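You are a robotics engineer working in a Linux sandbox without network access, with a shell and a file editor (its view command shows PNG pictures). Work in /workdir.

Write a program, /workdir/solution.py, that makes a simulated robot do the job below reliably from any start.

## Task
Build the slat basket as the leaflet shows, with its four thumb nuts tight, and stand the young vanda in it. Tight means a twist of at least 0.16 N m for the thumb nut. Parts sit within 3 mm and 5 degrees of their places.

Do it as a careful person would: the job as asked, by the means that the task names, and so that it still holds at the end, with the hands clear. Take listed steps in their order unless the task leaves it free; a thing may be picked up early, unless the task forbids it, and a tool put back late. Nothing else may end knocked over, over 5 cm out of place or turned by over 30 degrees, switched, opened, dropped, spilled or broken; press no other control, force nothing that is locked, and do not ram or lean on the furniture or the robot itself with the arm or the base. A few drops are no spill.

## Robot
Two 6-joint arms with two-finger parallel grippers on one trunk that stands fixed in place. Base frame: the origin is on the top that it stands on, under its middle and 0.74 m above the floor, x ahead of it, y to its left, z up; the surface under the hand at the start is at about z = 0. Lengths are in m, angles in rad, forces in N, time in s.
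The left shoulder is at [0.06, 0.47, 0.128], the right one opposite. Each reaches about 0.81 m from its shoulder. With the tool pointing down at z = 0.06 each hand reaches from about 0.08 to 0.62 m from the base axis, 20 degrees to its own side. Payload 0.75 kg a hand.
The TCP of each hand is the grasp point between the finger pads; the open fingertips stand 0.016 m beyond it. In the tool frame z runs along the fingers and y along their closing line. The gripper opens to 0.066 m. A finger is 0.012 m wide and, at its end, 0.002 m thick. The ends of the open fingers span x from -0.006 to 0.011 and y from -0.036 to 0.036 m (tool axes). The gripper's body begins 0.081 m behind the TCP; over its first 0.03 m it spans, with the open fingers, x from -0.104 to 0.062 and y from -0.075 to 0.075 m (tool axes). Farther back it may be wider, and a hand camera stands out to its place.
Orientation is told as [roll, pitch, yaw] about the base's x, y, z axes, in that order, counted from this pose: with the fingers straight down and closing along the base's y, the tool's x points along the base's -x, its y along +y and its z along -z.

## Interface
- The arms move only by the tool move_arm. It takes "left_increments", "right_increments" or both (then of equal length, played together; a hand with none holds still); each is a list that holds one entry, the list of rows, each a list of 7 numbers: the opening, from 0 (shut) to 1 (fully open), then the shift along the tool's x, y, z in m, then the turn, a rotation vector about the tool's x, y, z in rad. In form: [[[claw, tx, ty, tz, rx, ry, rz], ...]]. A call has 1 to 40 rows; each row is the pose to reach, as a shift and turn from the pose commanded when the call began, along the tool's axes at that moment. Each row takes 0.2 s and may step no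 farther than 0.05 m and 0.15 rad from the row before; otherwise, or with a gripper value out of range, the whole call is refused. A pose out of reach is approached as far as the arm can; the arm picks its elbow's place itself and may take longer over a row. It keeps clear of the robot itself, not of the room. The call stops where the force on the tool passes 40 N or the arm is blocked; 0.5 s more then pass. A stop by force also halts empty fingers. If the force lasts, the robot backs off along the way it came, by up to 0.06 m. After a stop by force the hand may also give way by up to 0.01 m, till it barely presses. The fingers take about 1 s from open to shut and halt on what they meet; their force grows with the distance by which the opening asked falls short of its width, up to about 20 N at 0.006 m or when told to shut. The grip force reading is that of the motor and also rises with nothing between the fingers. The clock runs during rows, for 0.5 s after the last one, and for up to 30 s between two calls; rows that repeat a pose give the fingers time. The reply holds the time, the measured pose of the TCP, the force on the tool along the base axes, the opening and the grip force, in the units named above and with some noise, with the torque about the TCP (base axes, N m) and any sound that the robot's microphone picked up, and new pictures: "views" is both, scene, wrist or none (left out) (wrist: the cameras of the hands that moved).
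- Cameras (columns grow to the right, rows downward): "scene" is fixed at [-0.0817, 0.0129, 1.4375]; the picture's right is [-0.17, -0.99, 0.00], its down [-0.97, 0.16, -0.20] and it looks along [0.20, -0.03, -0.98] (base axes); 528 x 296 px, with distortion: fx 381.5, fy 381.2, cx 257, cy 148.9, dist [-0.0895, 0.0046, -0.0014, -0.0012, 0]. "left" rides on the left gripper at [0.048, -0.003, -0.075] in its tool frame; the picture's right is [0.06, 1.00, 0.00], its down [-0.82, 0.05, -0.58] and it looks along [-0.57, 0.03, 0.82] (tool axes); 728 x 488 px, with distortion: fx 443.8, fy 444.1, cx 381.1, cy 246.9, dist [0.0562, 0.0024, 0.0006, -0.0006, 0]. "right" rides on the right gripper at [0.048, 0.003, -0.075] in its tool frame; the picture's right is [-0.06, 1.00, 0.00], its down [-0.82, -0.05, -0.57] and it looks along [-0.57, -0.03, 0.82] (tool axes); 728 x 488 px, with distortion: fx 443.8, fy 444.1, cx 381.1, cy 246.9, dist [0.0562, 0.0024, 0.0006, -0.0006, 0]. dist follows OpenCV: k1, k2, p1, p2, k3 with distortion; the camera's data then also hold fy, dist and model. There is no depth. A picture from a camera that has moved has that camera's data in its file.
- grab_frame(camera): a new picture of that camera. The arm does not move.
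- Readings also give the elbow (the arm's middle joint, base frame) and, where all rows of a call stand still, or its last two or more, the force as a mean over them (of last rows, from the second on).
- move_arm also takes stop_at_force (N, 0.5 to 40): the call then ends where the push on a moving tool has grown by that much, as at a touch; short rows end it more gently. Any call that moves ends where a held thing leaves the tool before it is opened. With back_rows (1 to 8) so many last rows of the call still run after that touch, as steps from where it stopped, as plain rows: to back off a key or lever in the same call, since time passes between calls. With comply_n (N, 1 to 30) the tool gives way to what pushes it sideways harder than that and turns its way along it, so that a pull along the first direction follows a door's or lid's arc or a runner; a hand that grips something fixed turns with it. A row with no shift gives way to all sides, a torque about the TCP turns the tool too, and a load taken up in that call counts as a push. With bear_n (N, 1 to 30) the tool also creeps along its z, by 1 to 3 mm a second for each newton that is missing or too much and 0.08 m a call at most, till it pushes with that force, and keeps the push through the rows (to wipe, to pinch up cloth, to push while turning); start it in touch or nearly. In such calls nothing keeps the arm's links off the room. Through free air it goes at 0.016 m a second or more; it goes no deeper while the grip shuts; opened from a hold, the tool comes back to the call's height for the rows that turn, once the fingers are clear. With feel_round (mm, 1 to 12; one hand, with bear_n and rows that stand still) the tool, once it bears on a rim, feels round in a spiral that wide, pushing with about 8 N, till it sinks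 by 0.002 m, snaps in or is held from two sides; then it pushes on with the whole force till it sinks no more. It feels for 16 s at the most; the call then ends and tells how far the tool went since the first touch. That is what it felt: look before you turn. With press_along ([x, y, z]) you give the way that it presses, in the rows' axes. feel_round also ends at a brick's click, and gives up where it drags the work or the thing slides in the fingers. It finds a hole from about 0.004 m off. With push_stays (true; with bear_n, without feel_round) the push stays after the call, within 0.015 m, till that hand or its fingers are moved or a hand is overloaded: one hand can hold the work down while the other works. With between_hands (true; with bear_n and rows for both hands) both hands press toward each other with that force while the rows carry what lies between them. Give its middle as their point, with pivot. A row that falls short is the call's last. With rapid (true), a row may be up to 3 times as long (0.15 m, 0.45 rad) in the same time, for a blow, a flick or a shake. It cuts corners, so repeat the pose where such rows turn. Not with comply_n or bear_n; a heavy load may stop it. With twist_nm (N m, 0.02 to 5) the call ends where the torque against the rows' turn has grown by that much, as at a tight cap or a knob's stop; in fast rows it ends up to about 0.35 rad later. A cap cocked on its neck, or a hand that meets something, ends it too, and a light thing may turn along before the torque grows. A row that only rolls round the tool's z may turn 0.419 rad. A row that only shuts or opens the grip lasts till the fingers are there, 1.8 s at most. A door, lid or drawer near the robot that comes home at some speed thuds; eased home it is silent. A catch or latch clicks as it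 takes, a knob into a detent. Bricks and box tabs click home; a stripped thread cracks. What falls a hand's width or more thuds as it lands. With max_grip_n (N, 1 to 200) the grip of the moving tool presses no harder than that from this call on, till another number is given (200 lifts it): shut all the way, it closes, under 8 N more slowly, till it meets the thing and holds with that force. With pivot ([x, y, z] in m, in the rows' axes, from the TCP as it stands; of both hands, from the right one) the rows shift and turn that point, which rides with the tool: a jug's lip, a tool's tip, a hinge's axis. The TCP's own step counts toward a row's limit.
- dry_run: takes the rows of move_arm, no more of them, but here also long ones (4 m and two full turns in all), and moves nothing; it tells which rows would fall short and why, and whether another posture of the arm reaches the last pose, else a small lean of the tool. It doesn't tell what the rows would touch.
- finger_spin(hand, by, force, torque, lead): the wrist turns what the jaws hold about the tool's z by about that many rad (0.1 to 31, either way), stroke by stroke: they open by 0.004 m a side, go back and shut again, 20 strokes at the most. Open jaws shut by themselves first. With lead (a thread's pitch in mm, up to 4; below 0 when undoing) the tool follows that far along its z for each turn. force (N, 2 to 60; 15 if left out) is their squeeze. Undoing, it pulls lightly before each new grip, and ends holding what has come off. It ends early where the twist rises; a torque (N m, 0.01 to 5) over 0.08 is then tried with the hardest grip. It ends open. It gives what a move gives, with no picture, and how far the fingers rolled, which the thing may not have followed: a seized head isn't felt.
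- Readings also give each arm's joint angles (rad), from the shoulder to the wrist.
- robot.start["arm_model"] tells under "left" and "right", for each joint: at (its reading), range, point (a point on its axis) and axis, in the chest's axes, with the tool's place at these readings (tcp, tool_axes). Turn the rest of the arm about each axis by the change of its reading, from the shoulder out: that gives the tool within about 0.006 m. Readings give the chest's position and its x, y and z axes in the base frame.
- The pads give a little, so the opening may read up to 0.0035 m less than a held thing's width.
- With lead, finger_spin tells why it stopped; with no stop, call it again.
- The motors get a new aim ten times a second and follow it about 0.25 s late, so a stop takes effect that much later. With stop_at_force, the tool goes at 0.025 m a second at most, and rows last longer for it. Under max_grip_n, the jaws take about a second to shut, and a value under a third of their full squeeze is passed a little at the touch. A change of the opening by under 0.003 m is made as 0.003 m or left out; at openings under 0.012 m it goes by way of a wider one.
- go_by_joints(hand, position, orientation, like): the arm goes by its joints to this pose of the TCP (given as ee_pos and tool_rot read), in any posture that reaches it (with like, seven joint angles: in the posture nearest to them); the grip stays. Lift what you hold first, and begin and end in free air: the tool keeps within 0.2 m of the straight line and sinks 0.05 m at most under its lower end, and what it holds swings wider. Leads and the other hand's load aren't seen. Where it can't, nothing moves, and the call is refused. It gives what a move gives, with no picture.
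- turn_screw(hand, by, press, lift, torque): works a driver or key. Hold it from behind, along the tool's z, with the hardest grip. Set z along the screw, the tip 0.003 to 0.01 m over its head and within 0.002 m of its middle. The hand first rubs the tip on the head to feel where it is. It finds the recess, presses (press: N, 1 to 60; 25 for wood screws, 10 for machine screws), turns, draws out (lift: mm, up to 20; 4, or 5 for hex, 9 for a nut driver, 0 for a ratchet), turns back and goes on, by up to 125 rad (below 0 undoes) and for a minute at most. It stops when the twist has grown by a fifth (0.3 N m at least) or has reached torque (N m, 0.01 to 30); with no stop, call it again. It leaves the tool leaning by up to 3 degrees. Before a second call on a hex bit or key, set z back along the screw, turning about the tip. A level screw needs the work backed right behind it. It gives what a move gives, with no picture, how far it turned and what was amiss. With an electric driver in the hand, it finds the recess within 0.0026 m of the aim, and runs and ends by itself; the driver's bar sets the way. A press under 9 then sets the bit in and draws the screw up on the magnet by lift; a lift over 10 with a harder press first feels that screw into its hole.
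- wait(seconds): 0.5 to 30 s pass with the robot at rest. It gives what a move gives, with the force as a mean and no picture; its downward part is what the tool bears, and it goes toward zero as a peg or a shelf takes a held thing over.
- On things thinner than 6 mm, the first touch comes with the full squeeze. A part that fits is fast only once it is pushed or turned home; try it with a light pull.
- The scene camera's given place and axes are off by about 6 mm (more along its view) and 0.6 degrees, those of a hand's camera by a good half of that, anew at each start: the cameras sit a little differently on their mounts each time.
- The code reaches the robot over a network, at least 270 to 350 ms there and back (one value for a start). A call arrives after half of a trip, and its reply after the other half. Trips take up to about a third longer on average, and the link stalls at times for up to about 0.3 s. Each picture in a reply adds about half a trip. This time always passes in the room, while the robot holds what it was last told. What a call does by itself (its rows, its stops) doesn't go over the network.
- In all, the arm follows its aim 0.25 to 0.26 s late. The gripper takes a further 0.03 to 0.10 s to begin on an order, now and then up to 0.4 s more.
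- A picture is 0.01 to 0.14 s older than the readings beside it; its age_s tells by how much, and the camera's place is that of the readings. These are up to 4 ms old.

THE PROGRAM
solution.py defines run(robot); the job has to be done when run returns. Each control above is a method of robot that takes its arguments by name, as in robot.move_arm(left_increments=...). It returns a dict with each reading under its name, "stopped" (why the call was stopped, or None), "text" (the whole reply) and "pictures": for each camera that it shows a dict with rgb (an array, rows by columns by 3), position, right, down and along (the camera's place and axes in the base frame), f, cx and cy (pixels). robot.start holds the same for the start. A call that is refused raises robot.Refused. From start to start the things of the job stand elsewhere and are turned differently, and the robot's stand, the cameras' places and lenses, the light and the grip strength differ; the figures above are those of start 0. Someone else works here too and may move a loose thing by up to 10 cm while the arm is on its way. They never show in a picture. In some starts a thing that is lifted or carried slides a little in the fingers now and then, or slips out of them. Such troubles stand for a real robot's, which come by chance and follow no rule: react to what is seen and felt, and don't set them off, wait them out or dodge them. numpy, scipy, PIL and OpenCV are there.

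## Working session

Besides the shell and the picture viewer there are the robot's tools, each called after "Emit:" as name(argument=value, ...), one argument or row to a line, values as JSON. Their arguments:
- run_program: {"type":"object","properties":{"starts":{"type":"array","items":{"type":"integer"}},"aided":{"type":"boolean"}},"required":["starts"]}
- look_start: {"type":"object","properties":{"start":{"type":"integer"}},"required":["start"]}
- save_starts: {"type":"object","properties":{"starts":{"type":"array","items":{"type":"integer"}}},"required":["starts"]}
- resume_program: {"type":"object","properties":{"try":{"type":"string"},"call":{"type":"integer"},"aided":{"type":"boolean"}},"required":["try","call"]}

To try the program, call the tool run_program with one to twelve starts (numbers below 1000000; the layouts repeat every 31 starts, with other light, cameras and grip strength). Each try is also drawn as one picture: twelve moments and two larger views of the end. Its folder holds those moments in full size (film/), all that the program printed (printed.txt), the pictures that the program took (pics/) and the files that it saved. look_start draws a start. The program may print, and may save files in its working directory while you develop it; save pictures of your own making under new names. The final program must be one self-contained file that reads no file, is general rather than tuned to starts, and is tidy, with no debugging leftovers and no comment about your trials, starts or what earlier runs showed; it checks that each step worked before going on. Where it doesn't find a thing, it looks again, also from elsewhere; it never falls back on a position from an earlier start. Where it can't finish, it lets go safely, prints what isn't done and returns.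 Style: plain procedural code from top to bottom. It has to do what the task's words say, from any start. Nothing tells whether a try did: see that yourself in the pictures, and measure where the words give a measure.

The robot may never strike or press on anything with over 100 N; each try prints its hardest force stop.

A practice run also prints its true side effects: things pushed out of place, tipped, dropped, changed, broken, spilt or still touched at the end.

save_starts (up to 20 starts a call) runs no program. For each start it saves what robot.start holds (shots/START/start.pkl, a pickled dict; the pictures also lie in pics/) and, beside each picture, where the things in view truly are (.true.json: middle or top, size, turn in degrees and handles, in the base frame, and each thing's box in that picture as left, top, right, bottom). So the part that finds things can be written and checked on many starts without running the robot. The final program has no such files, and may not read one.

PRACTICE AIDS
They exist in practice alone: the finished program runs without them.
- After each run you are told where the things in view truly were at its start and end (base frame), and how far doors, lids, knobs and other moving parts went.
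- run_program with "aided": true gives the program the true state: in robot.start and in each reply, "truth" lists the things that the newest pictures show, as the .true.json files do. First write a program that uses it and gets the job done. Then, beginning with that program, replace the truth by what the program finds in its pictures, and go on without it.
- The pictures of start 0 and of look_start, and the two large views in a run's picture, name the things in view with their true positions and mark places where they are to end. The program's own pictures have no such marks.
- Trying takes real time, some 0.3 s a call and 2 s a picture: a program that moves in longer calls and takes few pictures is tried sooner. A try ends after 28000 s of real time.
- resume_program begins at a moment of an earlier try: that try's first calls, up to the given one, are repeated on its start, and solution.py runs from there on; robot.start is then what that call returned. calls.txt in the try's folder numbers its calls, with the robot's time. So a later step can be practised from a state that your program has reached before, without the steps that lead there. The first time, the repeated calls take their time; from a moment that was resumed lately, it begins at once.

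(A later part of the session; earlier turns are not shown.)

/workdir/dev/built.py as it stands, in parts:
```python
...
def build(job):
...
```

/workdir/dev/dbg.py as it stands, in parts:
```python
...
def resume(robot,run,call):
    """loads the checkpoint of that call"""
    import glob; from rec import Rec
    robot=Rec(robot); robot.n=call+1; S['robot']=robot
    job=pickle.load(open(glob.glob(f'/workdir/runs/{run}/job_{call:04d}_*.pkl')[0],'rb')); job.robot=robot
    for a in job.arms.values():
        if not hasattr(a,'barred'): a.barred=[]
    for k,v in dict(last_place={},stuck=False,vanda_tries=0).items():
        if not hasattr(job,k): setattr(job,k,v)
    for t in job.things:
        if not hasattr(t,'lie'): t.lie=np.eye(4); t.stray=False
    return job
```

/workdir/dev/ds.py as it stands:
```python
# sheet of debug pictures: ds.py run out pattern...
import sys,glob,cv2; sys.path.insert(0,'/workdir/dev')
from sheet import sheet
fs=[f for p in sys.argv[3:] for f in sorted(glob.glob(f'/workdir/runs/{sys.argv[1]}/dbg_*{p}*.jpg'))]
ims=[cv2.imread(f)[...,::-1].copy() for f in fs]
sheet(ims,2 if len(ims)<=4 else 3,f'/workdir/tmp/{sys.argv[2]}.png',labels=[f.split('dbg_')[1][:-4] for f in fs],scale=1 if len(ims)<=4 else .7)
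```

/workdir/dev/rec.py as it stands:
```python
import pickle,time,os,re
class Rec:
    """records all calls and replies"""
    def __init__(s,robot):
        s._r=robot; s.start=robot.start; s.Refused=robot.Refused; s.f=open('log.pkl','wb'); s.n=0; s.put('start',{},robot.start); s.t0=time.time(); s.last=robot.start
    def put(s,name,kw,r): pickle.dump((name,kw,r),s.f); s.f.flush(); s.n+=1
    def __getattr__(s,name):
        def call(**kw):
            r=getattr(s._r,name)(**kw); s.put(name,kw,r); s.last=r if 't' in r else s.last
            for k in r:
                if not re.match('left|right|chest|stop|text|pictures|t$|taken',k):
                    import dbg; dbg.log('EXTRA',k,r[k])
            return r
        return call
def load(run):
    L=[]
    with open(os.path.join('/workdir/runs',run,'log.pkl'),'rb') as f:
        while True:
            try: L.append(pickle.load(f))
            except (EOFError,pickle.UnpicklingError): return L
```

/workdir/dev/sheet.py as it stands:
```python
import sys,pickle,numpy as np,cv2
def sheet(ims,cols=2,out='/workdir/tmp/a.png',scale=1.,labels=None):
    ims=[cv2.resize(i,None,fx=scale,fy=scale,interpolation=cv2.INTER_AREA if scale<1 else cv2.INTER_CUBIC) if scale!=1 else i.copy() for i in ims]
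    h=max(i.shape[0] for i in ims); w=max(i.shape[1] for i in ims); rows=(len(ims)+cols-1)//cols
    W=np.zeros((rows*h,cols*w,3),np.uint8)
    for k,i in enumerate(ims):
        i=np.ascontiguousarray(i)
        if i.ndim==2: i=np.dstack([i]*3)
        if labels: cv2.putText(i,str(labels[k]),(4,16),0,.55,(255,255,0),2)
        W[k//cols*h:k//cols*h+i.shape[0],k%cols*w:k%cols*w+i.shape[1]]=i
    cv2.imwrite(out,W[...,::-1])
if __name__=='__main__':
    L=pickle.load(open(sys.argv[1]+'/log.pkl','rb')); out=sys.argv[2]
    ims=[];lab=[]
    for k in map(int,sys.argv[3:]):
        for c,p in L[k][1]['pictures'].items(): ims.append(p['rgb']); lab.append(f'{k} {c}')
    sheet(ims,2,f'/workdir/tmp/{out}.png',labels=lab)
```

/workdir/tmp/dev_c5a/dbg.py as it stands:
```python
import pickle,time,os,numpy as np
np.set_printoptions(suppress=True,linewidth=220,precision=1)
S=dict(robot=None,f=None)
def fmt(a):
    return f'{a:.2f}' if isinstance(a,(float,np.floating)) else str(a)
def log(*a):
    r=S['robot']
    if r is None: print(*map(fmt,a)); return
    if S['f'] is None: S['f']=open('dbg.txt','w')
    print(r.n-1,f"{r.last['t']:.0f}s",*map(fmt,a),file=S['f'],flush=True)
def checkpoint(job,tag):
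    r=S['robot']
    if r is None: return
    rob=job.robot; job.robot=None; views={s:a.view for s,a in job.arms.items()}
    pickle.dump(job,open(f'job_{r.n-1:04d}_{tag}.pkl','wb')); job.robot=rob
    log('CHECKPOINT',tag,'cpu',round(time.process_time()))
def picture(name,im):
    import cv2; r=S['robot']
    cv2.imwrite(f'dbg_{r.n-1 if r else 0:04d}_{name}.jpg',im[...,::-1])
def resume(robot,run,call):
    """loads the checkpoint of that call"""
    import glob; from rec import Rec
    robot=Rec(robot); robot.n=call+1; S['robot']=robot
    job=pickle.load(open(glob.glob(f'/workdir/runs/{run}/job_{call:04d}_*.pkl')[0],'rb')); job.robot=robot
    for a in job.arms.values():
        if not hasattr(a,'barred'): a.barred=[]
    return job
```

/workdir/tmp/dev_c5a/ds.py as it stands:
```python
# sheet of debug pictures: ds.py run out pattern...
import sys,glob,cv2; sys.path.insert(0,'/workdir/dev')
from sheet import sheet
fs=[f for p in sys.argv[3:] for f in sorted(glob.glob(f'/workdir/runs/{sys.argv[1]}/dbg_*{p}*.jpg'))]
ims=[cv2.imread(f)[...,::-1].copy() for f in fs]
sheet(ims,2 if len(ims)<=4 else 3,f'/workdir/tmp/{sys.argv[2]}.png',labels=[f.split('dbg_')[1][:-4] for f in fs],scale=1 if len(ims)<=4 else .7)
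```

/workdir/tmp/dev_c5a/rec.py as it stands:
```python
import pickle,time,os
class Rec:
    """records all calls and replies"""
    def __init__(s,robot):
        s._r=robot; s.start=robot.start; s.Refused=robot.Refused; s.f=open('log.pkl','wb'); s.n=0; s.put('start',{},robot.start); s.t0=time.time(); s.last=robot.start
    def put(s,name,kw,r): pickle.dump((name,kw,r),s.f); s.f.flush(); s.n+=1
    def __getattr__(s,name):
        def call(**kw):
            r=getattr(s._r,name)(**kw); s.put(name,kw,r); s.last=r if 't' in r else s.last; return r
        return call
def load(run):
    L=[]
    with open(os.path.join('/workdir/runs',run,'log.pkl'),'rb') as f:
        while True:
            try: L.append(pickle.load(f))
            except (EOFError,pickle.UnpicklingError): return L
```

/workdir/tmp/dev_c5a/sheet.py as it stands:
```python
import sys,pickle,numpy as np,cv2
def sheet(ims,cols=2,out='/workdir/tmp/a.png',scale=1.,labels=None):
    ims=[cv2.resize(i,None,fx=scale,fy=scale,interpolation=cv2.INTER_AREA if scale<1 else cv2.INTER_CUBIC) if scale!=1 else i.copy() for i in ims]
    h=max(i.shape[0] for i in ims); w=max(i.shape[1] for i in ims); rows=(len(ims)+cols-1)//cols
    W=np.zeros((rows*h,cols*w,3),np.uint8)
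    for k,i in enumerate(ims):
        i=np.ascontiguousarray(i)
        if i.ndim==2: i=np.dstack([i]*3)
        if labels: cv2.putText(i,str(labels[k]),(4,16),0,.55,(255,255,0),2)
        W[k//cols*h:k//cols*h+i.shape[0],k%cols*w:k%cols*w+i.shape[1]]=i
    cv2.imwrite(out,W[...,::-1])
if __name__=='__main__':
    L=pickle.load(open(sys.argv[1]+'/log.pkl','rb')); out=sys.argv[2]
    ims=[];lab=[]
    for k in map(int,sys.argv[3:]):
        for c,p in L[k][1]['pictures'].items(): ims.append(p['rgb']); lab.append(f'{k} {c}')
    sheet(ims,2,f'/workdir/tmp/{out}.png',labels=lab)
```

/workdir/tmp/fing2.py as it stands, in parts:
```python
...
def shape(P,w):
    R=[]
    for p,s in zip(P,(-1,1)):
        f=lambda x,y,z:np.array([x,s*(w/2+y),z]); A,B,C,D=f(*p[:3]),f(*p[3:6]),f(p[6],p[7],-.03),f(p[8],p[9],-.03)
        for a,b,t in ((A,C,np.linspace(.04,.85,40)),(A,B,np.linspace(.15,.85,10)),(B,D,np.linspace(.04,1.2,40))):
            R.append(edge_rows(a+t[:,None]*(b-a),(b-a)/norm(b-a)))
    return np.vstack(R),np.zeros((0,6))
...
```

```bash
cd /workdir; grep -l finger_spin runs/*/calls.txt; for s in 0; do echo "=== $s"; awk '/CHECKPOINT p12/{f=1} f' runs/020_start$s/dbg.txt | grep -v "  aim\|change\|  sink" | cut -c1-200 | awk '!/stroke 0.08/ || (n++%4==0)' | head -n 110; done
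```

```text
runs/012_start7/calls.txt
=== 0
249 620s CHECKPOINT p12 cpu 21 real 883 [  1.5 -21.8  -2.    1.9  -1.5  -2.3] [ 2.2 10.7  8.1  3.6  3.6  3.4] [ -1.9 -13.7 -10.5   1.2   1.3   3.1] [2.3 7.6 6.3 2.8 7.1 3.8]
249 620s slide [-10. -10.]
250 623s basket fit 388 0.89 [ 0.2  0.3  0.5 -0.4 -1.1  2.7]
254 630s lowered [ 0.8  0.3 -0.4]
259 639s basket fit 437 0.87 [ 0.   0.9  0.1 -0.4  2.1 14.6]
259 639s PLAN strap 12 right 1 1.31 grip [-34.    0.   16.1] lean -0.05 drop 0
261 646s take right strap 1 True [-0.   0.  -0.2]
264 651s lowered [0.7 0.4 1.6]
266 654s gripped 15.40
267 656s held 176 0.85 [-0.3  0.  -1.7 -7.  -2.1 -6.5] 1
269 666s held 178 0.81 [-0.1 -0.1  0.2  0.1 13.  -3.2] 1
269 666s basket fit 210 0.96 [ 1.5  0.5 -0.2 -5.7 -3.7  0.5]
281 682s held 180 0.73 [ 1.3 -0.1  0.1 -2.6  1.6 -3.4] 11
281 682s engage -7.93 [-2.4 -1.5 -2.4 -0.3] [ -9.1 -12.5  -4.6]
282 685s seated -0.71 [-1.  -0.4] [-5.3 -7.   2.6]
282 685s seated -0.71 [-1.  -0.4] [-5.3 -7.   2.6]
285 691s basket fit 474 0.83 [ 0.7 -1.1  0.4 -3.6 -5.5 -9.4]
285 691s verify 282 0.87 [  0.5   0.1  -1.4  21.  -17.3   3.9] base [346.4  23.9   8.9]
285 691s CHECKPOINT p13 cpu 24 real 986 [ -2.2 -13.7  -5.    0.4  -2.2  -1.5] [ 2.  10.4  8.7  4.   6.3  3.4] [ -0.4 -28.3 -15.2   1.4   8.9   3.9] [2.7 9.8 8.  2.7 6.2 2.4]
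285 691s PLAN strap 13 left 13 1.48 grip [-24.    0.   16.1] lean -0.15 drop 0
287 702s take left strap 13 True [-0.  -0.1 -1. ]
290 708s lowered [ 0.4 -0.9  0.9]
292 710s gripped 15.40
293 712s held 140 0.79 [ -0.8   0.2  -1.2   7.9 -21.3  -6.1] 11
294 717s held 141 0.81 [-0.  -0.1 -0.2 -1.7 -6.9 -1.9] 1
294 717s basket fit 221 0.86 [-1.3  0.3 -0.4 -8.9  1.7 -1.2]
298 723s held 139 0.78 [ -0.7  -0.1   1.2  -4.2 -14.9  -0.6] 3
298 723s engage -5.42 [-0.9 -0.3 -0.9 -0.1] [-0.6  1.   1.3]
299 725s seated 1.04 [-0.6 -0.3] [ 0.3 -1.   4.8]
299 725s seated 1.04 [-0.6 -0.3] [ 0.3 -1.   4.8]
302 731s basket fit 453 0.83 [-0.3  0.3  0.3  1.8  1.4 -0.6]
302 731s verify 283 0.88 [  1.1  -0.4  -0.4  10.8 -10.6   0.4] base [345.5  24.3   8.3]
302 731s CHECKPOINT p14 cpu 27 real 1042 [ -0.4 -17.5  -8.3  -0.5   0.7  -0.8] [ 2.  10.3  6.8  3.6  4.1  2.9] [ -3.3 -20.1 -15.9   4.6   9.5   3. ] [3.4 7.9 7.8 3.5 6.4 2.2]
302 731s PLAN nut 14 left 17 2.00 grip [ 0.   0.  18.5] lean 0.00 drop 0.00
303 734s take left nut 17 True [0.  0.  5.7]
306 740s lowered [ 0.  -0.7  1.2]
307 741s gripped 22.00
308 744s held 49 0.94 [-0.4  0.2  1.1 -0.2  0.7 -0. ] 1
309 749s held 49 0.90 [ 0.1  0.  -0.3  0.1  0.6 -0. ] 1
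309 749s basket fit
319 762s held 49 0.94 [-0.1  0.   0.2 -0.2  0.7 -0. ] 1
319 762s engage -5.41 [ 0.5 -0.8] [-6.8  8.4  3.6]
320 764s press plan right -0.57 1269 spot [-60. -25.  83.] axis [ 0.2  0.3 -1. ] gap 40.00
324 779s lowered [1.3 0.9 1.3]
325 781s pressed lever [   0.  -525.8 -354.   -15.8  -68.6    0. ] cmd [ 0.  23.4 15.7 12.6 29.3  0. ] got [-5.1 -0.4  1.2 15.   2.5 -4.8] F [1.1 4.3 7.1] [ 4.9 10.2 18.3] tip [-0.3 -1.  -0.6]
329 787s stroke 0.08 1.75 w 21.80 M 1.00 at [ 60.   59.2 120.2] F [-1.2  1.9  1.8]
339 809s stroke 0.08 1.76 w 20.60 M 1.00 at [ 59.2  58.7 119.4] F [-4.4  4.6  1.1]
350 831s stroke 0.08 1.75 w 20.50 M 2.00 at [ 59.   58.6 119.8] F [ 12.7 -13.6   0.1]
359 852s stroke 0.08 1.76 w 20.50 M 0.00 at [ 58.9  58.3 121.2] F [-6.6  5.4  2.2]
369 874s stroke 0.08 1.75 w 20.60 M 3.00 at [ 59.2  58.1 119.4] F [-8.5  9.7  0.2]
378 894s stroke 0.08 1.75 w 20.60 M 5.00 at [ 58.8  58.7 122.6] F [ 6.1 -7.7  0.2]
389 918s stroke 0.08 1.74 w 20.60 M 16.00 at [ 59.3  58.1 122.2] F [-7.9  8.8  0.5]
391 922s STOPPED stopped in row 5 (left hand): the torque grew by the amount asked; the commanded pose is now the measured one M [14.  1. -1.] lead [ -0.4 -10.7  -8.3   2.3   1.  816.1] []
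394 931s stroke 0.24 0.98 w 20.60 M 14.00 at [ 58.8  57.9 119.2] F [-4.4  4.6  0.8]
396 935s STOPPED stopped in row 3 (left hand): the torque grew by the amount asked; the commanded pose is now the measured one M [12.  8. -4.] lead [   7.5  -19.3   -5.4    8.1   -0.2 1713.7] []
403 953s basket fit 452 0.82 [ 4.   1.1  0.4 -1.9  1.2 -6.5]
403 953s verify 64 0.97 [ 0.   0.1  1.4 -0.  -0.   0. ] base [349.5  25.5   1.9]
403 953s NUT False [0.  0.1 1.4]
407 960s lowered [ 0.6 -0.1  1.1]
407 960s press plan right -0.65 1286 spot [-60. -25.  83.] axis [ 0.2  0.2 -1. ] gap 34.40
411 977s lowered [0.2 2.2 1.8]
412 979s pressed lever [   0.  -529.4 -340.5  -21.8  -49.5    0. ] cmd [ 0.  32.4 20.8  6.  25.2  0. ] got [-1.2  0.2  1.8  2.8  3.1 -5.6] F [1.1 3.1 5.8] [-0.2  0.6 18.3] tip [-0.4 -1.2 -0.9]
416 984s STOPPED stopped in row 3 (left hand): the torque grew by the amount asked; the commanded pose is now the measured one M [  2.   0. -12.] lead [  -0.2  -38.4   -4.2   -0.8   -2.2 1671.3] []
419 995s stroke 0.24 0.99 w 19.90 M 10.00 at [ 58.5  58.9 119.5] F [ 3.7 -4.2  0.1]
421 999s STOPPED stopped in row 4 (left hand): the held thing left the tool; the commanded pose is now the measured one M [ 7. -5. -1.] lead [ 10.7 -16.7 -13.2   5.5   2.6 997.8] []
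422 1000s stroke 0.08 0.76 w 16.00 M -2.00 at [ 53.6  55.2 120.3] F [-5.1  6.2 -3.9]
424 1004s SHORT [ -2.2 -44.6 -15.   -3.9 -21.4  -4.6] [ 1.2  0.4  1.3 -0.1  1.2 -1.9] [ 0.   2.8 -5.8]
429 1019s basket fit 351 0.70 [  6.8  -1.2   0.2  -1.7  -0.6 -21.3]
429 1019s verify 64 0.94 [ 0.1 -0.   1.3 -0.2  0.6  0. ] base [356.1  24.5 -19.3]
429 1019s NUT False [ 0.1 -0.   1.3]
433 1027s lowered [ 0.3 -1.2  3.3]
433 1027s press plan right -0.54 1275 spot [-41.  -60.   99.5] axis [ 0.1  0.3 -1. ] gap 34.14
437 1039s lowered [0.1 1.  2.2]
438 1041s pressed lever [   0.  -508.7 -350.6   -0.4  -62.7    0. ] cmd [ 0.  67.4 27.3  0.1 37.5  0. ] got [-1.3  1.   0.6 -0.1 10.3 -0.1] F [5.9 8.9 1.8] [ 1.5  1.9 26.3] tip [-0.6 -2.4 -1.4]
442 1046s STOPPED stopped in row 3 (left hand): the torque grew by the amount asked; the commanded pose is now the measured one M [-19. -21.  11.] lead [  -2.7   -4.7  -10.6    0.4    3.3 1715.4] []
445 1053s STOPPED stopped in row 16 (left hand): the torque grew by the amount asked; the commanded pose is now the measured one M [10. -5. -2.] lead [  2.2 -17.  -13.9   0.7   7.5 393.9] []
446 1054s stroke 0.24 0.61 w 20.80 M 5.00 at [ 62.1  60.  119.1] F [-4.9  4.5 -5.6]
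448 1062s STOPPED stopped in row 17 (left hand): the torque grew by the amount asked; the commanded pose is now the measured one M [ 4. -8. -7.] lead [  1.2 -19.1 -13.2   2.4   4.3 335.3] []
449 1062s stroke 0.24 0.66 w 20.80 M 4.00 at [ 62.3  59.2 119.7] F [-5.   3.5  0.3]
451 1070s STOPPED stopped in row 17 (left hand): the torque grew by the amount asked; the commanded pose is now the measured one M [ 7. -3. -1.] lead [  0.  -20.1  -6.8   3.9  -2.1 311.5] []
452 1070s stroke 0.24 0.69 w 20.80 M 5.00 at [ 62.6  58.6 121.5] F [-4.8  5.3 -4.6]
454 1074s STOPPED stopped in row 4 (left hand): the torque grew by the amount asked; the commanded pose is now the measured one M [0. 1. 2.] lead [  -5.4  -19.5  -11.9   -1.9    2.2 1432.8] []
457 1085s stroke 0.24 0.98 w 20.80 M 12.00 at [ 65.2  60.8 123.5] F [-10.4  10.7  -1.1]
460 1090s STOPPED stopped in row 4 (left hand): the held thing left the tool; the commanded pose is now the measured one M [14. -1.  2.] lead [ -7.9 -13.5  -3.1   3.3  -4.4 891.1] []
462 1093s STOPPED row 1 steps farther than a row can; nothing moved M [-4.  5.  1.] lead [   3.9  -59.4 -106.6   -5.3  133.3    9.1] []
467 1105s basket fit 529 0.12 [ -5.1 -14.2  -2.2 -26.8 -29.5  39.8]
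468 1110s basket fit 498 0.11 [  4.1   7.5  -3.8  28.2 -35.4 -65.4]
469 1114s basket fit 244 0.16 [-6.2 -0.1 -2.4 50.3 36.4 29. ]
469 1114s NUT False False
470 1117s forget nut 16 1 False [373.7 144.7]
471 1123s forget nut 22 1 False [401.2 164.1]
472 1129s look round [405.2  83.9] 3 ['nut']
473 1133s forget nut 23 1 False [400.8 163.9]
483 1181s survey 10 [('pale', []), ('dark', []), ('strap', []), ('nut', [3, 7]), ('vanda', [0])]
487 1200s survey 13 [('pale', []), ('dark', []), ('strap', []), ('nut', [3, 8, 1]), ('vanda', [0])]
492 1226s survey 17 [('pale', []), ('dark', []), ('strap', []), ('nut', [5, 9, 2]), ('vanda', [0])]
492 1226s PLAN nut 14 left 24 1.50 grip [ 0.   0.  18.5] lean 0.00 drop 0.00
494 1234s take left nut 24 True [-0.3 -0.2  0.1]
497 1240s lowered [ 1.1 -0.6  0.2]
498 1242s gripped 21.80
499 1244s held 47 0.85 [-0.7  0.2  0.   0.   1.  -0. ] 1
500 1248s held 47 0.81 [-0.2  0.1  0.1  0.3  5.8  7.2] 1
500 1248s basket fit
503 1253s held 47 0.89 [ 0.  -0.  -0.  -0.8  0.4  0. ] 1
503 1253s engage -7.42 [ 0.6 -0.5] [-10.5  12.   -4.8]
504 1254s press plan right -0.53 1255 spot [-60. -25.  83.] axis [ 0.1  0.3 -0.9] gap 35.79
509 1271s lowered [3.4 1.4 4.7]
510 1273s pressed lever [   0.  -533.2 -360.7   -0.5  -75.5    0. ] cmd [ 0.  23.7 16.   0.1 25.1  0. ] got [ 0.   0.7  1.4 -2.9  5.   6.7] F [1.8 0.2 9.5] [ 4.8  5.6 20. ] tip [-0.2 -1.5 -1.2]
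512 1276s EXTRA heard thud
513 1278s stroke 0.08 1.76 w 14.80 M 2.00 at [ 61.7  59.2 120.9] F [-8.1  8.9 -4.5]
```

```bash
cd /workdir; grep -n finger_spin runs/012_start7/calls.txt | head; python3 - <<'EOF'
import sys; sys.path.insert(0,'dev')
from rec import load
L=load('012_start7')
for i,(n,kw,r) in enumerate(L):
    if n=='finger_spin':
        p=L[i-1][2]
        print(i,kw,'t',p['t'],r['t']); 
        print('  before',p['right_ee_pos'],p['right_joint angles'],p['right_grip_width'])
        print('\n'.join(l for l in r['text'].split('\n') if not l.startswith(('left','chest'))))
EOF
ls runs/012_start7 runs/01[3-7]_start7 | head -80
```

```text
347:347 858.2 s finger_spin
349:349 874.9 s finger_spin
351:351 892.2 s finger_spin
21 {'hand': 'right', 'by': 4.5, 'force': 12, 'lead': 0.8} t 825.4 858.2
  before [0.4148, -0.1371, 0.1218] [0.763, 0.471, 0.0, 1.257, -0.023, 1.408, -0.077] 0.0203
t: 858.2
right_ee_pos: [0.4166, -0.1366, 0.1164]
right_tool_rot: [0.017, -0.002, -1.944]
right_force: [0.9, -0.3, -0.6]
right_moment: [-0.16, 0.18, 0.02]
right_grip_width: 0.0207
right_gripper_force: 9.9
right_joint angles: [0.759, 0.48, 0.0, 1.26, -0.017, 1.395, 2.705]
right_elbow: [0.199, -0.3379, 0.367]
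fingers rolled: 3.072
strokes: 5
stopped: the arm has no room for the strokes
runs/012_start7:
calls.txt
dbg.txt
dbg_0332_held.jpg
dbg_0333_lifted.jpg
dbg_0334_basket.jpg
dbg_0334_held.jpg
dbg_0343_hover.jpg
dbg_0346_held.jpg
dbg_0346_sunk.jpg
dbg_0348_spun.jpg
dbg_0350_spun.jpg
dbg_0352_spun.jpg
film
film.png
job_0333_nutheld.pkl
job_0343_hover.pkl
job_0346_sunk.pkl
log.pkl
pics
printed.txt
solution.py

runs/013_start7:
calls.txt
dbg.txt
dbg_0333_held.jpg
dbg_0333_nut.jpg
dbg_0334_nut.jpg
dbg_0346_held.jpg
dbg_0346_nut.jpg
dbg_0347_basket.jpg
dbg_0347_nut.jpg
dbg_0351_hover.jpg
dbg_0354_nut.jpg
dbg_0354_sunk.jpg
dbg_0355_nut.jpg
dbg_0356_nut.jpg
dbg_0357_nut.jpg
dbg_0358_nut.jpg
dbg_0359_nut.jpg
dbg_0360_nut.jpg
dbg_0361_nut.jpg
dbg_0362_nut.jpg
dbg_0363_nut.jpg
dbg_0364_nut.jpg
dbg_0365_nut.jpg
dbg_0366_nut.jpg
dbg_0367_nut.jpg
dbg_0368_nut.jpg
dbg_0369_nut.jpg
dbg_0370_nut.jpg
film
film.png
job_0346_nutheld.pkl
job_0354_sunk.pkl
job_0370_spun.pkl
log.pkl
pics
printed.txt
solution.py

runs/014_start7:
calls.txt
dbg.txt
dbg_0371_nut.jpg
dbg_0373_nut.jpg
dbg_0375_nut.jpg
dbg_0378_nut.jpg
dbg_0380_nut.jpg
dbg_0382_nut.jpg
dbg_0385_nut.jpg
dbg_0387_nut.jpg
dbg_0389_nut.jpg
dbg_0392_nut.jpg
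dbg_0394_nut.jpg
dbg_0396_nut.jpg
dbg_0399_nut.jpg
dbg_0401_nut.jpg
dbg_0403_nut.jpgTraceback (most recent call last):
  File "<stdin>", line 7, in <module>
KeyError: 't'
```

```bash
cd /workdir; python3 - <<'EOF'
import sys; sys.path.insert(0,'dev')
from rec import load
L=load('012_start7')
for i,(n,kw,r) in enumerate(L):
    if n=='finger_spin':
        print(i,kw,'t',r['t']); 
        print('\n'.join(l for l in r['text'].split('\n') if not l.startswith(('left','chest'))))
EOF
cat runs/014_start7/dbg.txt | cut -c1-220 | tail -40; cat runs/015_start7/dbg.txt | cut -c1-220 | tail -40;  cat runs/016_start7/dbg.txt | cut -c1-220 | tail -30
```

```text
21 {'hand': 'right', 'by': 4.5, 'force': 12, 'lead': 0.8} t 858.2
t: 858.2
right_ee_pos: [0.4166, -0.1366, 0.1164]
right_tool_rot: [0.017, -0.002, -1.944]
right_force: [0.9, -0.3, -0.6]
right_moment: [-0.16, 0.18, 0.02]
right_grip_width: 0.0207
right_gripper_force: 9.9
right_joint angles: [0.759, 0.48, 0.0, 1.26, -0.017, 1.395, 2.705]
right_elbow: [0.199, -0.3379, 0.367]
fingers rolled: 3.072
strokes: 5
stopped: the arm has no room for the strokes
23 {'hand': 'right', 'by': 4.5, 'force': 12, 'lead': 0.8} t 874.9
t: 874.9
right_ee_pos: [0.415, -0.1318, 0.1161]
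right_tool_rot: [0.024, -0.003, -1.391]
right_force: [-0.1, 0.0, 2.0]
right_mean force: [0.2, -0.31, 1.69]
right_moment: [-0.01, 0.08, -0.01]
right_grip_width: 0.0135
right_gripper_force: 9.9
right_joint angles: [0.768, 0.478, 0.0, 1.264, -0.016, 1.382, 2.161]
right_elbow: [0.197, -0.3369, 0.3669]
fingers rolled: 0.0
strokes: 0
stopped: the grip shut on nothing
25 {'hand': 'right', 'by': 4.5, 'force': 12, 'lead': 0.8} t 892.2
t: 892.2
right_ee_pos: [0.4139, -0.1304, 0.1142]
right_tool_rot: [0.03, 0.004, -1.686]
right_force: [-4.3, -4.6, -0.9]
right_mean force: [-4.53, -4.69, -0.5]
right_moment: [0.05, -0.06, 0.01]
right_grip_width: 0.0
right_gripper_force: 18.0
right_joint angles: [0.773, 0.478, 0.0, 1.271, -0.021, 1.372, 2.463]
right_elbow: [0.197, -0.3369, 0.3669]
fingers rolled: 0.524
strokes: 1
stopped: the grip shut on nothing
408 1014s roll None dt 1.50 q6 1.53 lag [ -0.9 -17.9 -15.1  -0.7   4.4  16.2] M [-23.  14.  17.] w 20.30 29.40 z [ 418.4 -124.1  120.7]
408 1014s    TRUTH {'centre': [0.415, -0.13, 0.106], 'yaw': 152.0, 'tilt': 0, 'foot_top_z': [0.1, 0.112]}
408 1014s    TRUTH {'centre': [0.231, 0.266, 0.03], 'yaw': 35.0, 'tilt': 0, 'foot_top_z': [0.0, 0.061]}
408 1014s    TRUTH {'centre': [0.355, -0.128, 0.128], 'yaw': 177.0, 'tilt': 0, 'foot_top_z': [0.097, 0.158]}
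409 1016s roll None dt 1.50 q6 1.57 lag [ -0.6 -18.3 -14.3  -2.6   4.5  14.7] M [-23.  15.  13.] w 20.30 29.30 z [ 418.4 -123.8  120.7]
409 1016s    TRUTH {'centre': [0.415, -0.13, 0.106], 'yaw': 150.0, 'tilt': 0, 'foot_top_z': [0.1, 0.112]}
409 1016s    TRUTH {'centre': [0.231, 0.266, 0.03], 'yaw': 35.0, 'tilt': 0, 'foot_top_z': [0.0, 0.061]}
409 1016s    TRUTH {'centre': [0.355, -0.127, 0.128], 'yaw': 177.0, 'tilt': 0, 'foot_top_z': [0.097, 0.158]}
410 1017s roll None dt 1.50 q6 1.61 lag [ -2.7 -19.  -12.7   0.2  -2.2  10.2] M [25. -3. 11.] w 20.30 29.90 z [ 417.4 -124.1  120.9]
410 1017s    TRUTH {'centre': [0.413, -0.13, 0.106], 'yaw': 148.0, 'tilt': 0, 'foot_top_z': [0.1, 0.112]}
410 1017s    TRUTH {'centre': [0.231, 0.266, 0.03], 'yaw': 35.0, 'tilt': 0, 'foot_top_z': [0.0, 0.061]}
410 1017s    TRUTH {'centre': [0.354, -0.125, 0.128], 'yaw': 175.0, 'tilt': 0, 'foot_top_z': [0.097, 0.158]}
411 1019s roll None dt 1.40 q6 1.66 lag [ -3.  -18.  -14.3   0.3  -0.3   7.8] M [-8. -1. 11.] w 20.30 29.90 z [ 417.3 -124.   120.9]
411 1019s    TRUTH {'centre': [0.413, -0.13, 0.106], 'yaw': 146.0, 'tilt': 0, 'foot_top_z': [0.1, 0.112]}
411 1019s    TRUTH {'centre': [0.231, 0.266, 0.03], 'yaw': 35.0, 'tilt': 0, 'foot_top_z': [0.0, 0.061]}
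411 1019s    TRUTH {'centre': [0.354, -0.124, 0.128], 'yaw': 173.0, 'tilt': 0, 'foot_top_z': [0.097, 0.158]}
412 1020s roll None dt 1.40 q6 1.69 lag [ -3.1 -18.9 -13.    0.8  -1.5  16.7] M [-20.  15.  14.] w 20.30 29.10 z [ 417.4 -124.   120.9]
412 1020s    TRUTH {'centre': [0.413, -0.13, 0.106], 'yaw': 144.0, 'tilt': 0, 'foot_top_z': [0.1, 0.112]}
412 1020s    TRUTH {'centre': [0.231, 0.266, 0.03], 'yaw': 35.0, 'tilt': 0, 'foot_top_z': [0.0, 0.061]}
412 1020s    TRUTH {'centre': [0.354, -0.124, 0.128], 'yaw': 173.0, 'tilt': 0, 'foot_top_z': [0.097, 0.158]}
413 1022s roll None dt 1.50 q6 1.72 lag [ -3.4 -18.2 -14.    1.2   0.   19.3] M [-5. -4. 11.] w 20.30 29.70 z [ 417.4 -123.9  120.9]
413 1022s    TRUTH {'centre': [0.413, -0.13, 0.106], 'yaw': 142.0, 'tilt': 0, 'foot_top_z': [0.1, 0.112]}
413 1022s    TRUTH {'centre': [0.231, 0.266, 0.03], 'yaw': 35.0, 'tilt': 0, 'foot_top_z': [0.0, 0.061]}
413 1022s    TRUTH {'centre': [0.354, -0.124, 0.128], 'yaw': 173.0, 'tilt': 0, 'foot_top_z': [0.097, 0.158]}
414 1023s roll None dt 1.50 q6 1.77 lag [ -3.4 -19.  -12.7   1.1  -1.5  17.3] M [-14.   8.  19.] w 20.30 29.40 z [ 417.4 -123.9  120.9]
414 1023s    TRUTH {'centre': [0.413, -0.13, 0.106], 'yaw': 139.0, 'tilt': 0, 'foot_top_z': [0.1, 0.112]}
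414 1023s    TRUTH {'centre': [0.231, 0.266, 0.03], 'yaw': 35.0, 'tilt': 0, 'foot_top_z': [0.0, 0.061]}
414 1023s    TRUTH {'centre': [0.354, -0.124, 0.128], 'yaw': 173.0, 'tilt': 0, 'foot_top_z': [0.097, 0.158]}
415 1025s roll None dt 1.60 q6 1.80 lag [ -3.  -19.2 -12.7   0.5  -1.1  20.7] M [-22.  15.  17.] w 20.30 29.40 z [ 417.5 -123.9  120.8]
415 1025s    TRUTH {'centre': [0.413, -0.13, 0.106], 'yaw': 137.0, 'tilt': 0, 'foot_top_z': [0.1, 0.112]}
415 1025s    TRUTH {'centre': [0.231, 0.266, 0.03], 'yaw': 35.0, 'tilt': 0, 'foot_top_z': [0.0, 0.061]}
415 1025s    TRUTH {'centre': [0.354, -0.124, 0.128], 'yaw': 173.0, 'tilt': 0, 'foot_top_z': [0.097, 0.158]}
416 1026s roll None dt 1.40 q6 1.85 lag [ -3.1 -18.6 -13.7   0.8   0.   15.5] M [-22.  17.  16.] w 20.30 29.70 z [ 417.5 -123.9  120.8]
416 1026s    TRUTH {'centre': [0.413, -0.13, 0.106], 'yaw': 135.0, 'tilt': 0, 'foot_top_z': [0.1, 0.112]}
416 1026s    TRUTH {'centre': [0.231, 0.266, 0.03], 'yaw': 35.0, 'tilt': 0, 'foot_top_z': [0.0, 0.061]}
416 1026s    TRUTH {'centre': [0.354, -0.124, 0.128], 'yaw': 173.0, 'tilt': 0, 'foot_top_z': [0.097, 0.158]}
417 1028s roll None dt 1.50 q6 1.88 lag [ -2.5 -17.8 -15.   -0.2   2.   23.2] M [-21.  13.  18.] w 20.30 28.80 z [ 417.6 -123.9  120.8]
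417 1028s    TRUTH {'centre': [0.413, -0.13, 0.106], 'yaw': 133.0, 'tilt': 0, 'foot_top_z': [0.1, 0.112]}
417 1028s    TRUTH {'centre': [0.231, 0.266, 0.03], 'yaw': 35.0, 'tilt': 0, 'foot_top_z': [0.0, 0.061]}
417 1028s    TRUTH {'centre': [0.354, -0.124, 0.128], 'yaw': 173.0, 'tilt': 0, 'foot_top_z': [0.097, 0.158]}
406 1011s Traceback (most recent call last):
  File "solution.py", line 4, in run
    try: exp.run(robot)
         ~~~~~~~^^^^^^^
  File "/workdir/dev/exp.py", line 27, in run
    r=roll(job,arm,[(O,0)]+[(O,a) for a in np.linspace(0,.1-arm.q[5],4)[1:]]+[(S,.1-arm.q[5])],views='wrist'); both(r)
  File "/workdir/dev/exp.py", line 17, in roll
    r=take_readings(job,job.robot.move_arm(**o)); arm.command=arm.command+[0,0,0,0,0,plan[-1][1]]; arm.opening=plan[-1][0]
                        ~~~~~~~~~~~~~~~~~~^^^^^
  File "/workdir/dev/rec.py", line 9, in call
    r=getattr(s._r,name)(**kw); s.put(name,kw,r); s.last=r if 't' in r else s.last; return r
           ~~~~~~~~~~~~^^
Refused: row 2 steps farther than a row can; nothing moved

stops so far: 1, the hardest at 40 N
418 1072s roll None dt 9.80 q6 0.99 lag [  2.7  -4.1 -48.5  12.3 109.9  54.3] M [  4. -43.  41.] w 18.10 32.70 z [ 432.1 -113.9   99.2]
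418 1072s    TRUTH {'centre': [0.433, -0.121, 0.106], 'yaw': 72.0, 'tilt': 5, 'foot_top_z': [0.099, 0.113]}
418 1072s    STRAP [([0.375, -0.111, 0.128], 168.0)] [-2.9 -4.3 23. ] 0001, 1.0]]
stops so far: 1, the hardest at 40 N
419 1074s roll stopped in row 3 (right hand): the force on the tool passed its limit at 40 N (the readings are from after the stop); the commanded pose is now the measured one dt 1.80 q6 1.03 lag [   2.5    1.6  -51.7   
419 1074s    TRUTH {'centre': [0.434, -0.117, 0.106], 'yaw': 62.0, 'tilt': 0, 'foot_top_z': [0.1, 0.112]}
419 1074s    STRAP [([0.377, -0.102, 0.128], 165.0)] [-0.7  0.7 -0.1] ops so far: 2, the hardest at 40 N
stopped in row 3 (right hand): the force on the tool passed its limit at 40 N (the readings are from after th
420 1078s roll None dt 3.70 q6 1.03 lag [ -2.  -17.  -26.8   5.9  56.    4.3] M [-97.  81.   2.] w 17.30 32.90 z [ 436.7 -106.9   99.7]
420 1078s    TRUTH {'centre': [0.442, -0.116, 0.106], 'yaw': 54.0, 'tilt': 1, 'foot_top_z': [0.1, 0.112]}
420 1078s    STRAP [([0.389, -0.091, 0.127], 154.0)] [-2.2 -1.1 28.4] 0001, 1.0]]
stops so far: 2, the hardest at 40 N
421 1088s roll None dt 9.80 q6 1.89 lag [ -2.7 -19.3 -33.7   6.1 108.4  46.8] M [-22. -32.  36.] w 16.10 33.00 z [ 442.4 -100.9   98.3]
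421 1088s    TRUTH {'centre': [0.44, -0.116, 0.106], 'yaw': 0.0, 'tilt': 10, 'foot_top_z': [0.097, 0.114]}
421 1088s    STRAP [([0.415, -0.062, 0.127], 112.0)] [-5.9 -3.9 26.7] 0001, 1.0]]
stops so far: 2, the hardest at 40 N
422 1089s roll stopped in row 1 (right hand): the force on the tool passed its limit at 40 N (the readings are from after the stop); the commanded pose is now the measured one dt 1.40 q6 1.92 lag [   -5.2   -47.4   -44.8
422 1089s    TRUTH {'centre': [0.442, -0.124, 0.106], 'yaw': -7.0, 'tilt': 0, 'foot_top_z': [0.1, 0.112]}
422 1089s    STRAP [([0.425, -0.067, 0.127], 107.0)] [ 0.3  1.2 -2.5] ops so far: 3, the hardest at 40 N
stopped in row 1 (right hand): the force on the tool passed its limit at 40 N (the readings are from after th
423 1093s roll None dt 4.00 q6 1.93 lag [ -0.3 -33.9  -5.6  -7.2  78.3  -3. ] M [-29.  59.  -1.] w 15.20 33.00 z [450.4 -89.9  78. ]
423 1093s    TRUTH {'centre': [0.447, -0.116, 0.106], 'yaw': -11.0, 'tilt': 9, 'foot_top_z': [0.097, 0.114]}
423 1093s    STRAP [([0.428, -0.058, 0.127], 104.0)] [-9.8 -9.4 26.2] 0001, 1.0]]
stops so far: 3, the hardest at 40 N
424 1101s roll stopped in row 25 (right hand): the torque grew by the amount asked; the commanded pose is now the measured one dt 8.20 q6 2.53 lag [ 11.8 -45.5   1.8  20.9 145.8 291.8] M [-41.  25.   3.] w 15.00 32.70 z 
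424 1101s    TRUTH {'centre': [0.454, -0.113, 0.107], 'yaw': -41.0, 'tilt': 8, 'foot_top_z': [0.098, 0.115]}
424 1101s    STRAP [([0.468, -0.055, 0.129], 73.0)] [3.3 4.1 2.6] .0]]
stops so far: 3, the hardest at 40 N
stopped in row 25 (right hand): the torque grew by the amount asked; the commanded pose is now the mea
```

```bash
cd /workdir; python3 dev/ds.py 020_start0 a 0319_held 0403_verify 0429_verify 0503_held; ls runs/020_start0/film; python3 - <<'EOF'
import cv2
a=cv2.imread('/workdir/runs/020_start0/film.png'); print(a.shape)
EOF
```

```text
00_0s.png
01_52s.png
02_126s.png
03_183s.png
04_292s.png
05_453s.png
06_691s.png
07_868s.png
08_1034s.png
09_1161s.png
10_1419s.png
11_1687s.png
(1000, 1280, 3)
```

View /workdir/tmp/a.png

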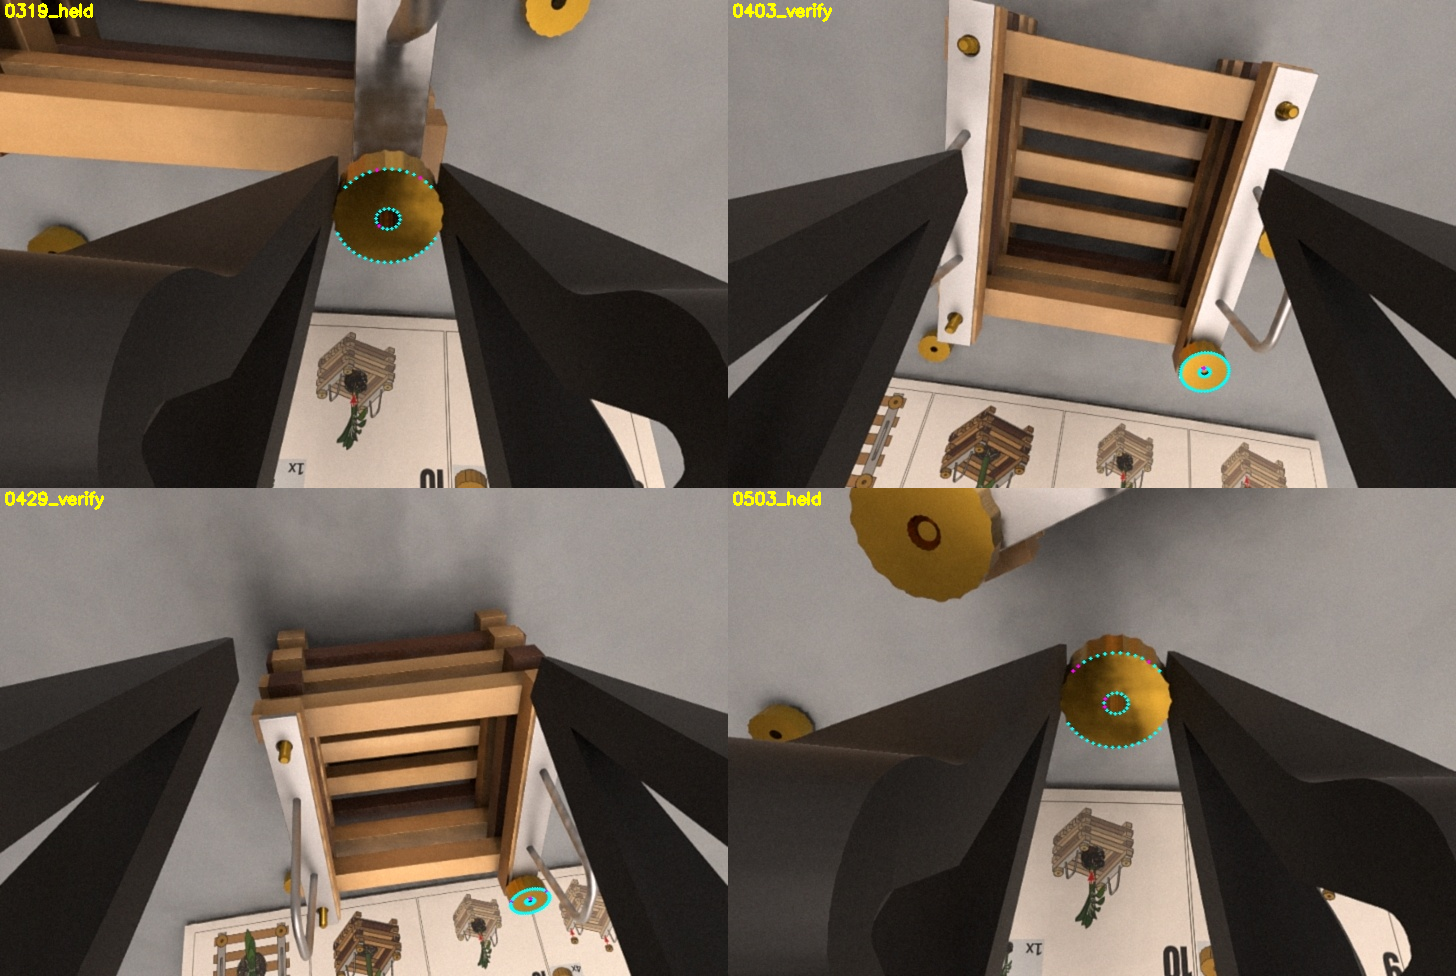

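```bash
cd /workdir; cp -r dev tmp/dev_020; cat > dev/replay.py <<'EOF'
"""replay.py CODEDIR RUN call... : replays a try with the code it ran, saves the job at these calls and all basket_fit inputs."""
import sys,pickle,copy,os
sys.path.insert(0,sys.argv[1])
import dbg; from rec import load
import m_job,m_look,m_rods,m_nut,m_part
import numpy as np
run=sys.argv[2]; calls=set(map(int,sys.argv[3:])); L=load(run); J=[None]; fits=[]
class Done(Exception): pass
class R:
    Refused=type('Refused',(Exception,),{}); start=L[0][2]; n=1; last=L[0][2]
    def __getattr__(s,name):
        def call(**kw):
            if s.n-1 in calls:
                job=J[0]; job.robot=None; pickle.dump(job,open(f'/workdir/runs/{run}/job_{s.n-1:04d}_mid.pkl','wb')); job.robot=s; print('saved',s.n-1)
            if s.n>=len(L): raise Done
            n,k,r=L[s.n]
            same=n==name and set(k)==set(kw) and all(np.shape(k[x])==np.shape(kw[x]) and np.allclose(k[x],kw[x],atol=1e-6) for x in k if 'incr' in x)
            if not same:
                if name=='move_arm' and n=='go_by_joints': raise s.Refused('row steps')
                print('diverged at',s.n,n,name); raise Done
            s.n+=1; s.last=r if 't' in r else s.last
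            return r
        return call
rob=R()
for m in list(sys.modules.values()):
    if getattr(m,'__name__','').startswith('m_'):
        m.log=lambda *a:None; m.picture=lambda *a:None; m.checkpoint=lambda *a:None
real=m_look.basket_fit
def spy(job,view,screens=(),doubt=1.,**k):
    fit=real(job,view,screens,doubt,**k)
    fits.append(dict(n=rob.n-1,side=view.side,q=view.q,width=view.width,mean=job.mean.copy(),cover=job.cover.copy(),placed=list(job.placed),screens=screens,doubt=doubt,slot=job.base.slot,
        load=copy.deepcopy(job.arms[view.side].load),old=fit and (fit.T,fit.count,fit.support)))
    return fit
for m in (m_look,m_part,m_rods,m_nut,m_job): m.basket_fit=spy
begin=m_job.new_belief
import gc
rb=m_job.take_readings
def tr(job,reply): J[0]=job; return rb(job,reply)
m_job.take_readings=tr
try: m_job.run(rob)
except Done: pass
print('replayed',rob.n,'of',len(L)); pickle.dump(fits,open(f'/workdir/runs/{run}/basket_fits.pkl','wb'))
EOF
(python3 dev/replay.py tmp/dev_020 020_start0 319 325 389; python3 dev/replay.py tmp/dev_020 020_start8;  python3 dev/replay.py tmp/dev_020 020_start7) > tmp/r1.txt 2>&1 &
(python3 dev/replay.py tmp/dev_020 020_start13 282;  python3 dev/replay.py tmp/dev_020 020_start2; python3 dev/replay.py tmp/dev_020 020_start3) > tmp/r2.txt 2>&1; wait; cat tmp/r1.txt tmp/r2.txt
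python3 - <<'EOF'
import sys; sys.path.insert(0,'/workdir/dev')
from rec import load
L=load('020_start0')
for i in list(range(384,398)):
    n,kw,r=L[i]
    if 't' in r: print(i,n,{k:(len(v[0]),round(v[0][-1][0]*66,1)) if 'incr' in k else v for k,v in kw.items() if k not in('views','like','position','orientation')},r['t'],r['left_grip_width'],r['left_gripper_force'],r['left_moment'],r['left_joint angles'][-1],r['stopped'] and r['stopped'][:60])
EOF
```

```text
diverged at 52 move_arm move_arm
replayed 52 of 628
Not done: part 14
replayed 323 of 323
diverged at 36 move_arm move_arm
replayed 36 of 244
diverged at 44 move_arm move_arm
replayed 44 of 391
Not done: part 14
replayed 441 of 441
diverged at 90 move_arm move_arm
replayed 90 of 736
384 move_arm {'twist_nm': 0.08, 'left_increments': (6, 15.0)} 907.1 0.0205 19.8 [-0.12, -0.17, 0.06] -0.059 None
385 move_arm {'left_increments': (6, 28.0)} 909.4 0.0286 0.1 [0.06, 0.04, -0.02] 1.686 None
386 move_arm {'twist_nm': 0.08, 'left_increments': (6, 15.0)} 911.6 0.0206 17.5 [0.21, 0.23, 0.02] -0.059 None
387 move_arm {'left_increments': (6, 28.0)} 913.9 0.0275 0.1 [-0.03, 0.0, -0.02] 1.686 None
388 move_arm {'left_increments': (2, 28.0)} 915.2 0.0275 0.1 [0.11, 0.02, -0.05] 1.691 None
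389 move_arm {'twist_nm': 0.08, 'left_increments': (6, 15.0)} 917.5 0.0206 17.5 [-0.23, -0.14, 0.16] -0.049 None
390 move_arm {'left_increments': (6, 28.0)} 919.6 0.0276 0.1 [-0.06, 0.05, 0.01] 1.686 None
391 move_arm {'twist_nm': 0.08, 'left_increments': (6, 15.0)} 922.0 0.0205 18.9 [0.14, 0.01, -0.01] 0.749 stopped in row 5 (left hand): the torque grew by the amount 
392 go_by_joints {'hand': 'left'} 923.0 0.0205 18.9 [0.0, -0.06, 0.16] 0.759 None
393 move_arm {'left_increments': (3, 28.0)} 924.7 0.0275 0.1 [-0.04, -0.05, 0.0] 1.307 None
394 move_arm {'twist_nm': 0.24, 'left_increments': (22, 15.0)} 930.9 0.0206 17.4 [-0.07, -0.18, 0.14] 0.328 None
395 move_arm {'left_increments': (5, 28.0)} 933.0 0.0275 0.1 [0.12, 0.0, -0.01] 1.684 None
396 move_arm {'twist_nm': 0.08, 'left_increments': (6, 15.0)} 934.6 0.0169 10.8 [0.12, 0.08, -0.04] 1.646 stopped in row 3 (left hand): the torque grew by the amount 
397 go_by_joints {'hand': 'left'} 935.6 0.0168 5.9 [0.03, -0.13, -0.03] 1.646 None
```

```bash
cd /workdir; sed -i 's/atol=1e-6/atol=3e-3/' dev/replay.py
(python3 dev/replay.py tmp/dev_020 020_start0 319 325 389; python3 dev/replay.py tmp/dev_020 020_start7) > tmp/r1.txt 2>&1 &
(python3 dev/replay.py tmp/dev_020 020_start13 282;  python3 dev/replay.py tmp/dev_020 020_start3) > tmp/r2.txt 2>&1; wait; cat tmp/r1.txt tmp/r2.txt; cat dev/tu.py; cat runs/014_start7/solution.py | head -5
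```

```text
diverged at 282 move_arm move_arm
replayed 282 of 628
diverged at 203 move_arm move_arm
replayed 203 of 244
diverged at 212 move_arm move_arm
replayed 212 of 391
Not done: part 16
replayed 736 of 736
# test utilities
import sys; sys.path.insert(0,'/workdir/dev')
import rec,glob,os,pickle,json,time; from sheet import sheet
import numpy as np,cv2
np.set_printoptions(suppress=True,linewidth=200,precision=2)
def truth(s):
    out=[]
    for c in('scene','left','right'):
        for t in json.load(open(f'/workdir/shots/{s%31}/pics/000_{c}.true.json'))['things']:
            if t['centre'] not in [u['centre'] for u in out]: out.append(t)
    return out
def dots(im,uv,col=(0,255,255),r=1.):
    for u in uv:
        if abs(u).max()<3000: cv2.circle(im,(int(u[0]*16),int(u[1]*16)),int(r*16),col,-1 if r<2 else 1,cv2.LINE_AA,shift=4)
    return im
import sys,traceback; sys.path.insert(0,'/workdir/dev')
import dbg,exp
def run(robot):
    try: exp.run(robot)
    except Exception:
```

```bash
cd /workdir; python3 - <<'EOF'
s=open('dev/replay.py').read()
a=s.index("begin=m_job.new_belief")
s=s[:a]+'''import glob
for f in sorted(glob.glob(f'/workdir/runs/{run}/job_*_p*.pkl')):
    rob.n=int(f.split('job_')[1][:4])+1; job=J[0]=pickle.load(open(f,'rb')); job.robot=rob; m_job.STOP[0]=len(job.placed)+1
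    if len(job.placed)<int(os.environ.get('FROM',0)): continue
    try: m_job.build(job)
    except Done: pass
print('replayed',rob.n,'of',len(L)); pickle.dump(fits,open(f'/workdir/runs/{run}/basket_fits.pkl','wb'))
'''
open('dev/replay.py','w').write(s)
EOF
export OMP_NUM_THREADS=1 OPENBLAS_NUM_THREADS=1
(python3 dev/replay.py tmp/dev_020 020_start0 319 325 389; python3 dev/replay.py tmp/dev_020 020_start7) > tmp/r1.txt 2>&1 &
(python3 dev/replay.py tmp/dev_020 020_start13 282) > tmp/r2.txt 2>&1; wait; cat tmp/r1.txt tmp/r2.txt
```

```text
saved 319
saved 325
saved 389
Not done: part 15
replayed 621 of 628
Not done: part 12
replayed 243 of 244
saved 282
Not done: part 15
replayed 390 of 391
```

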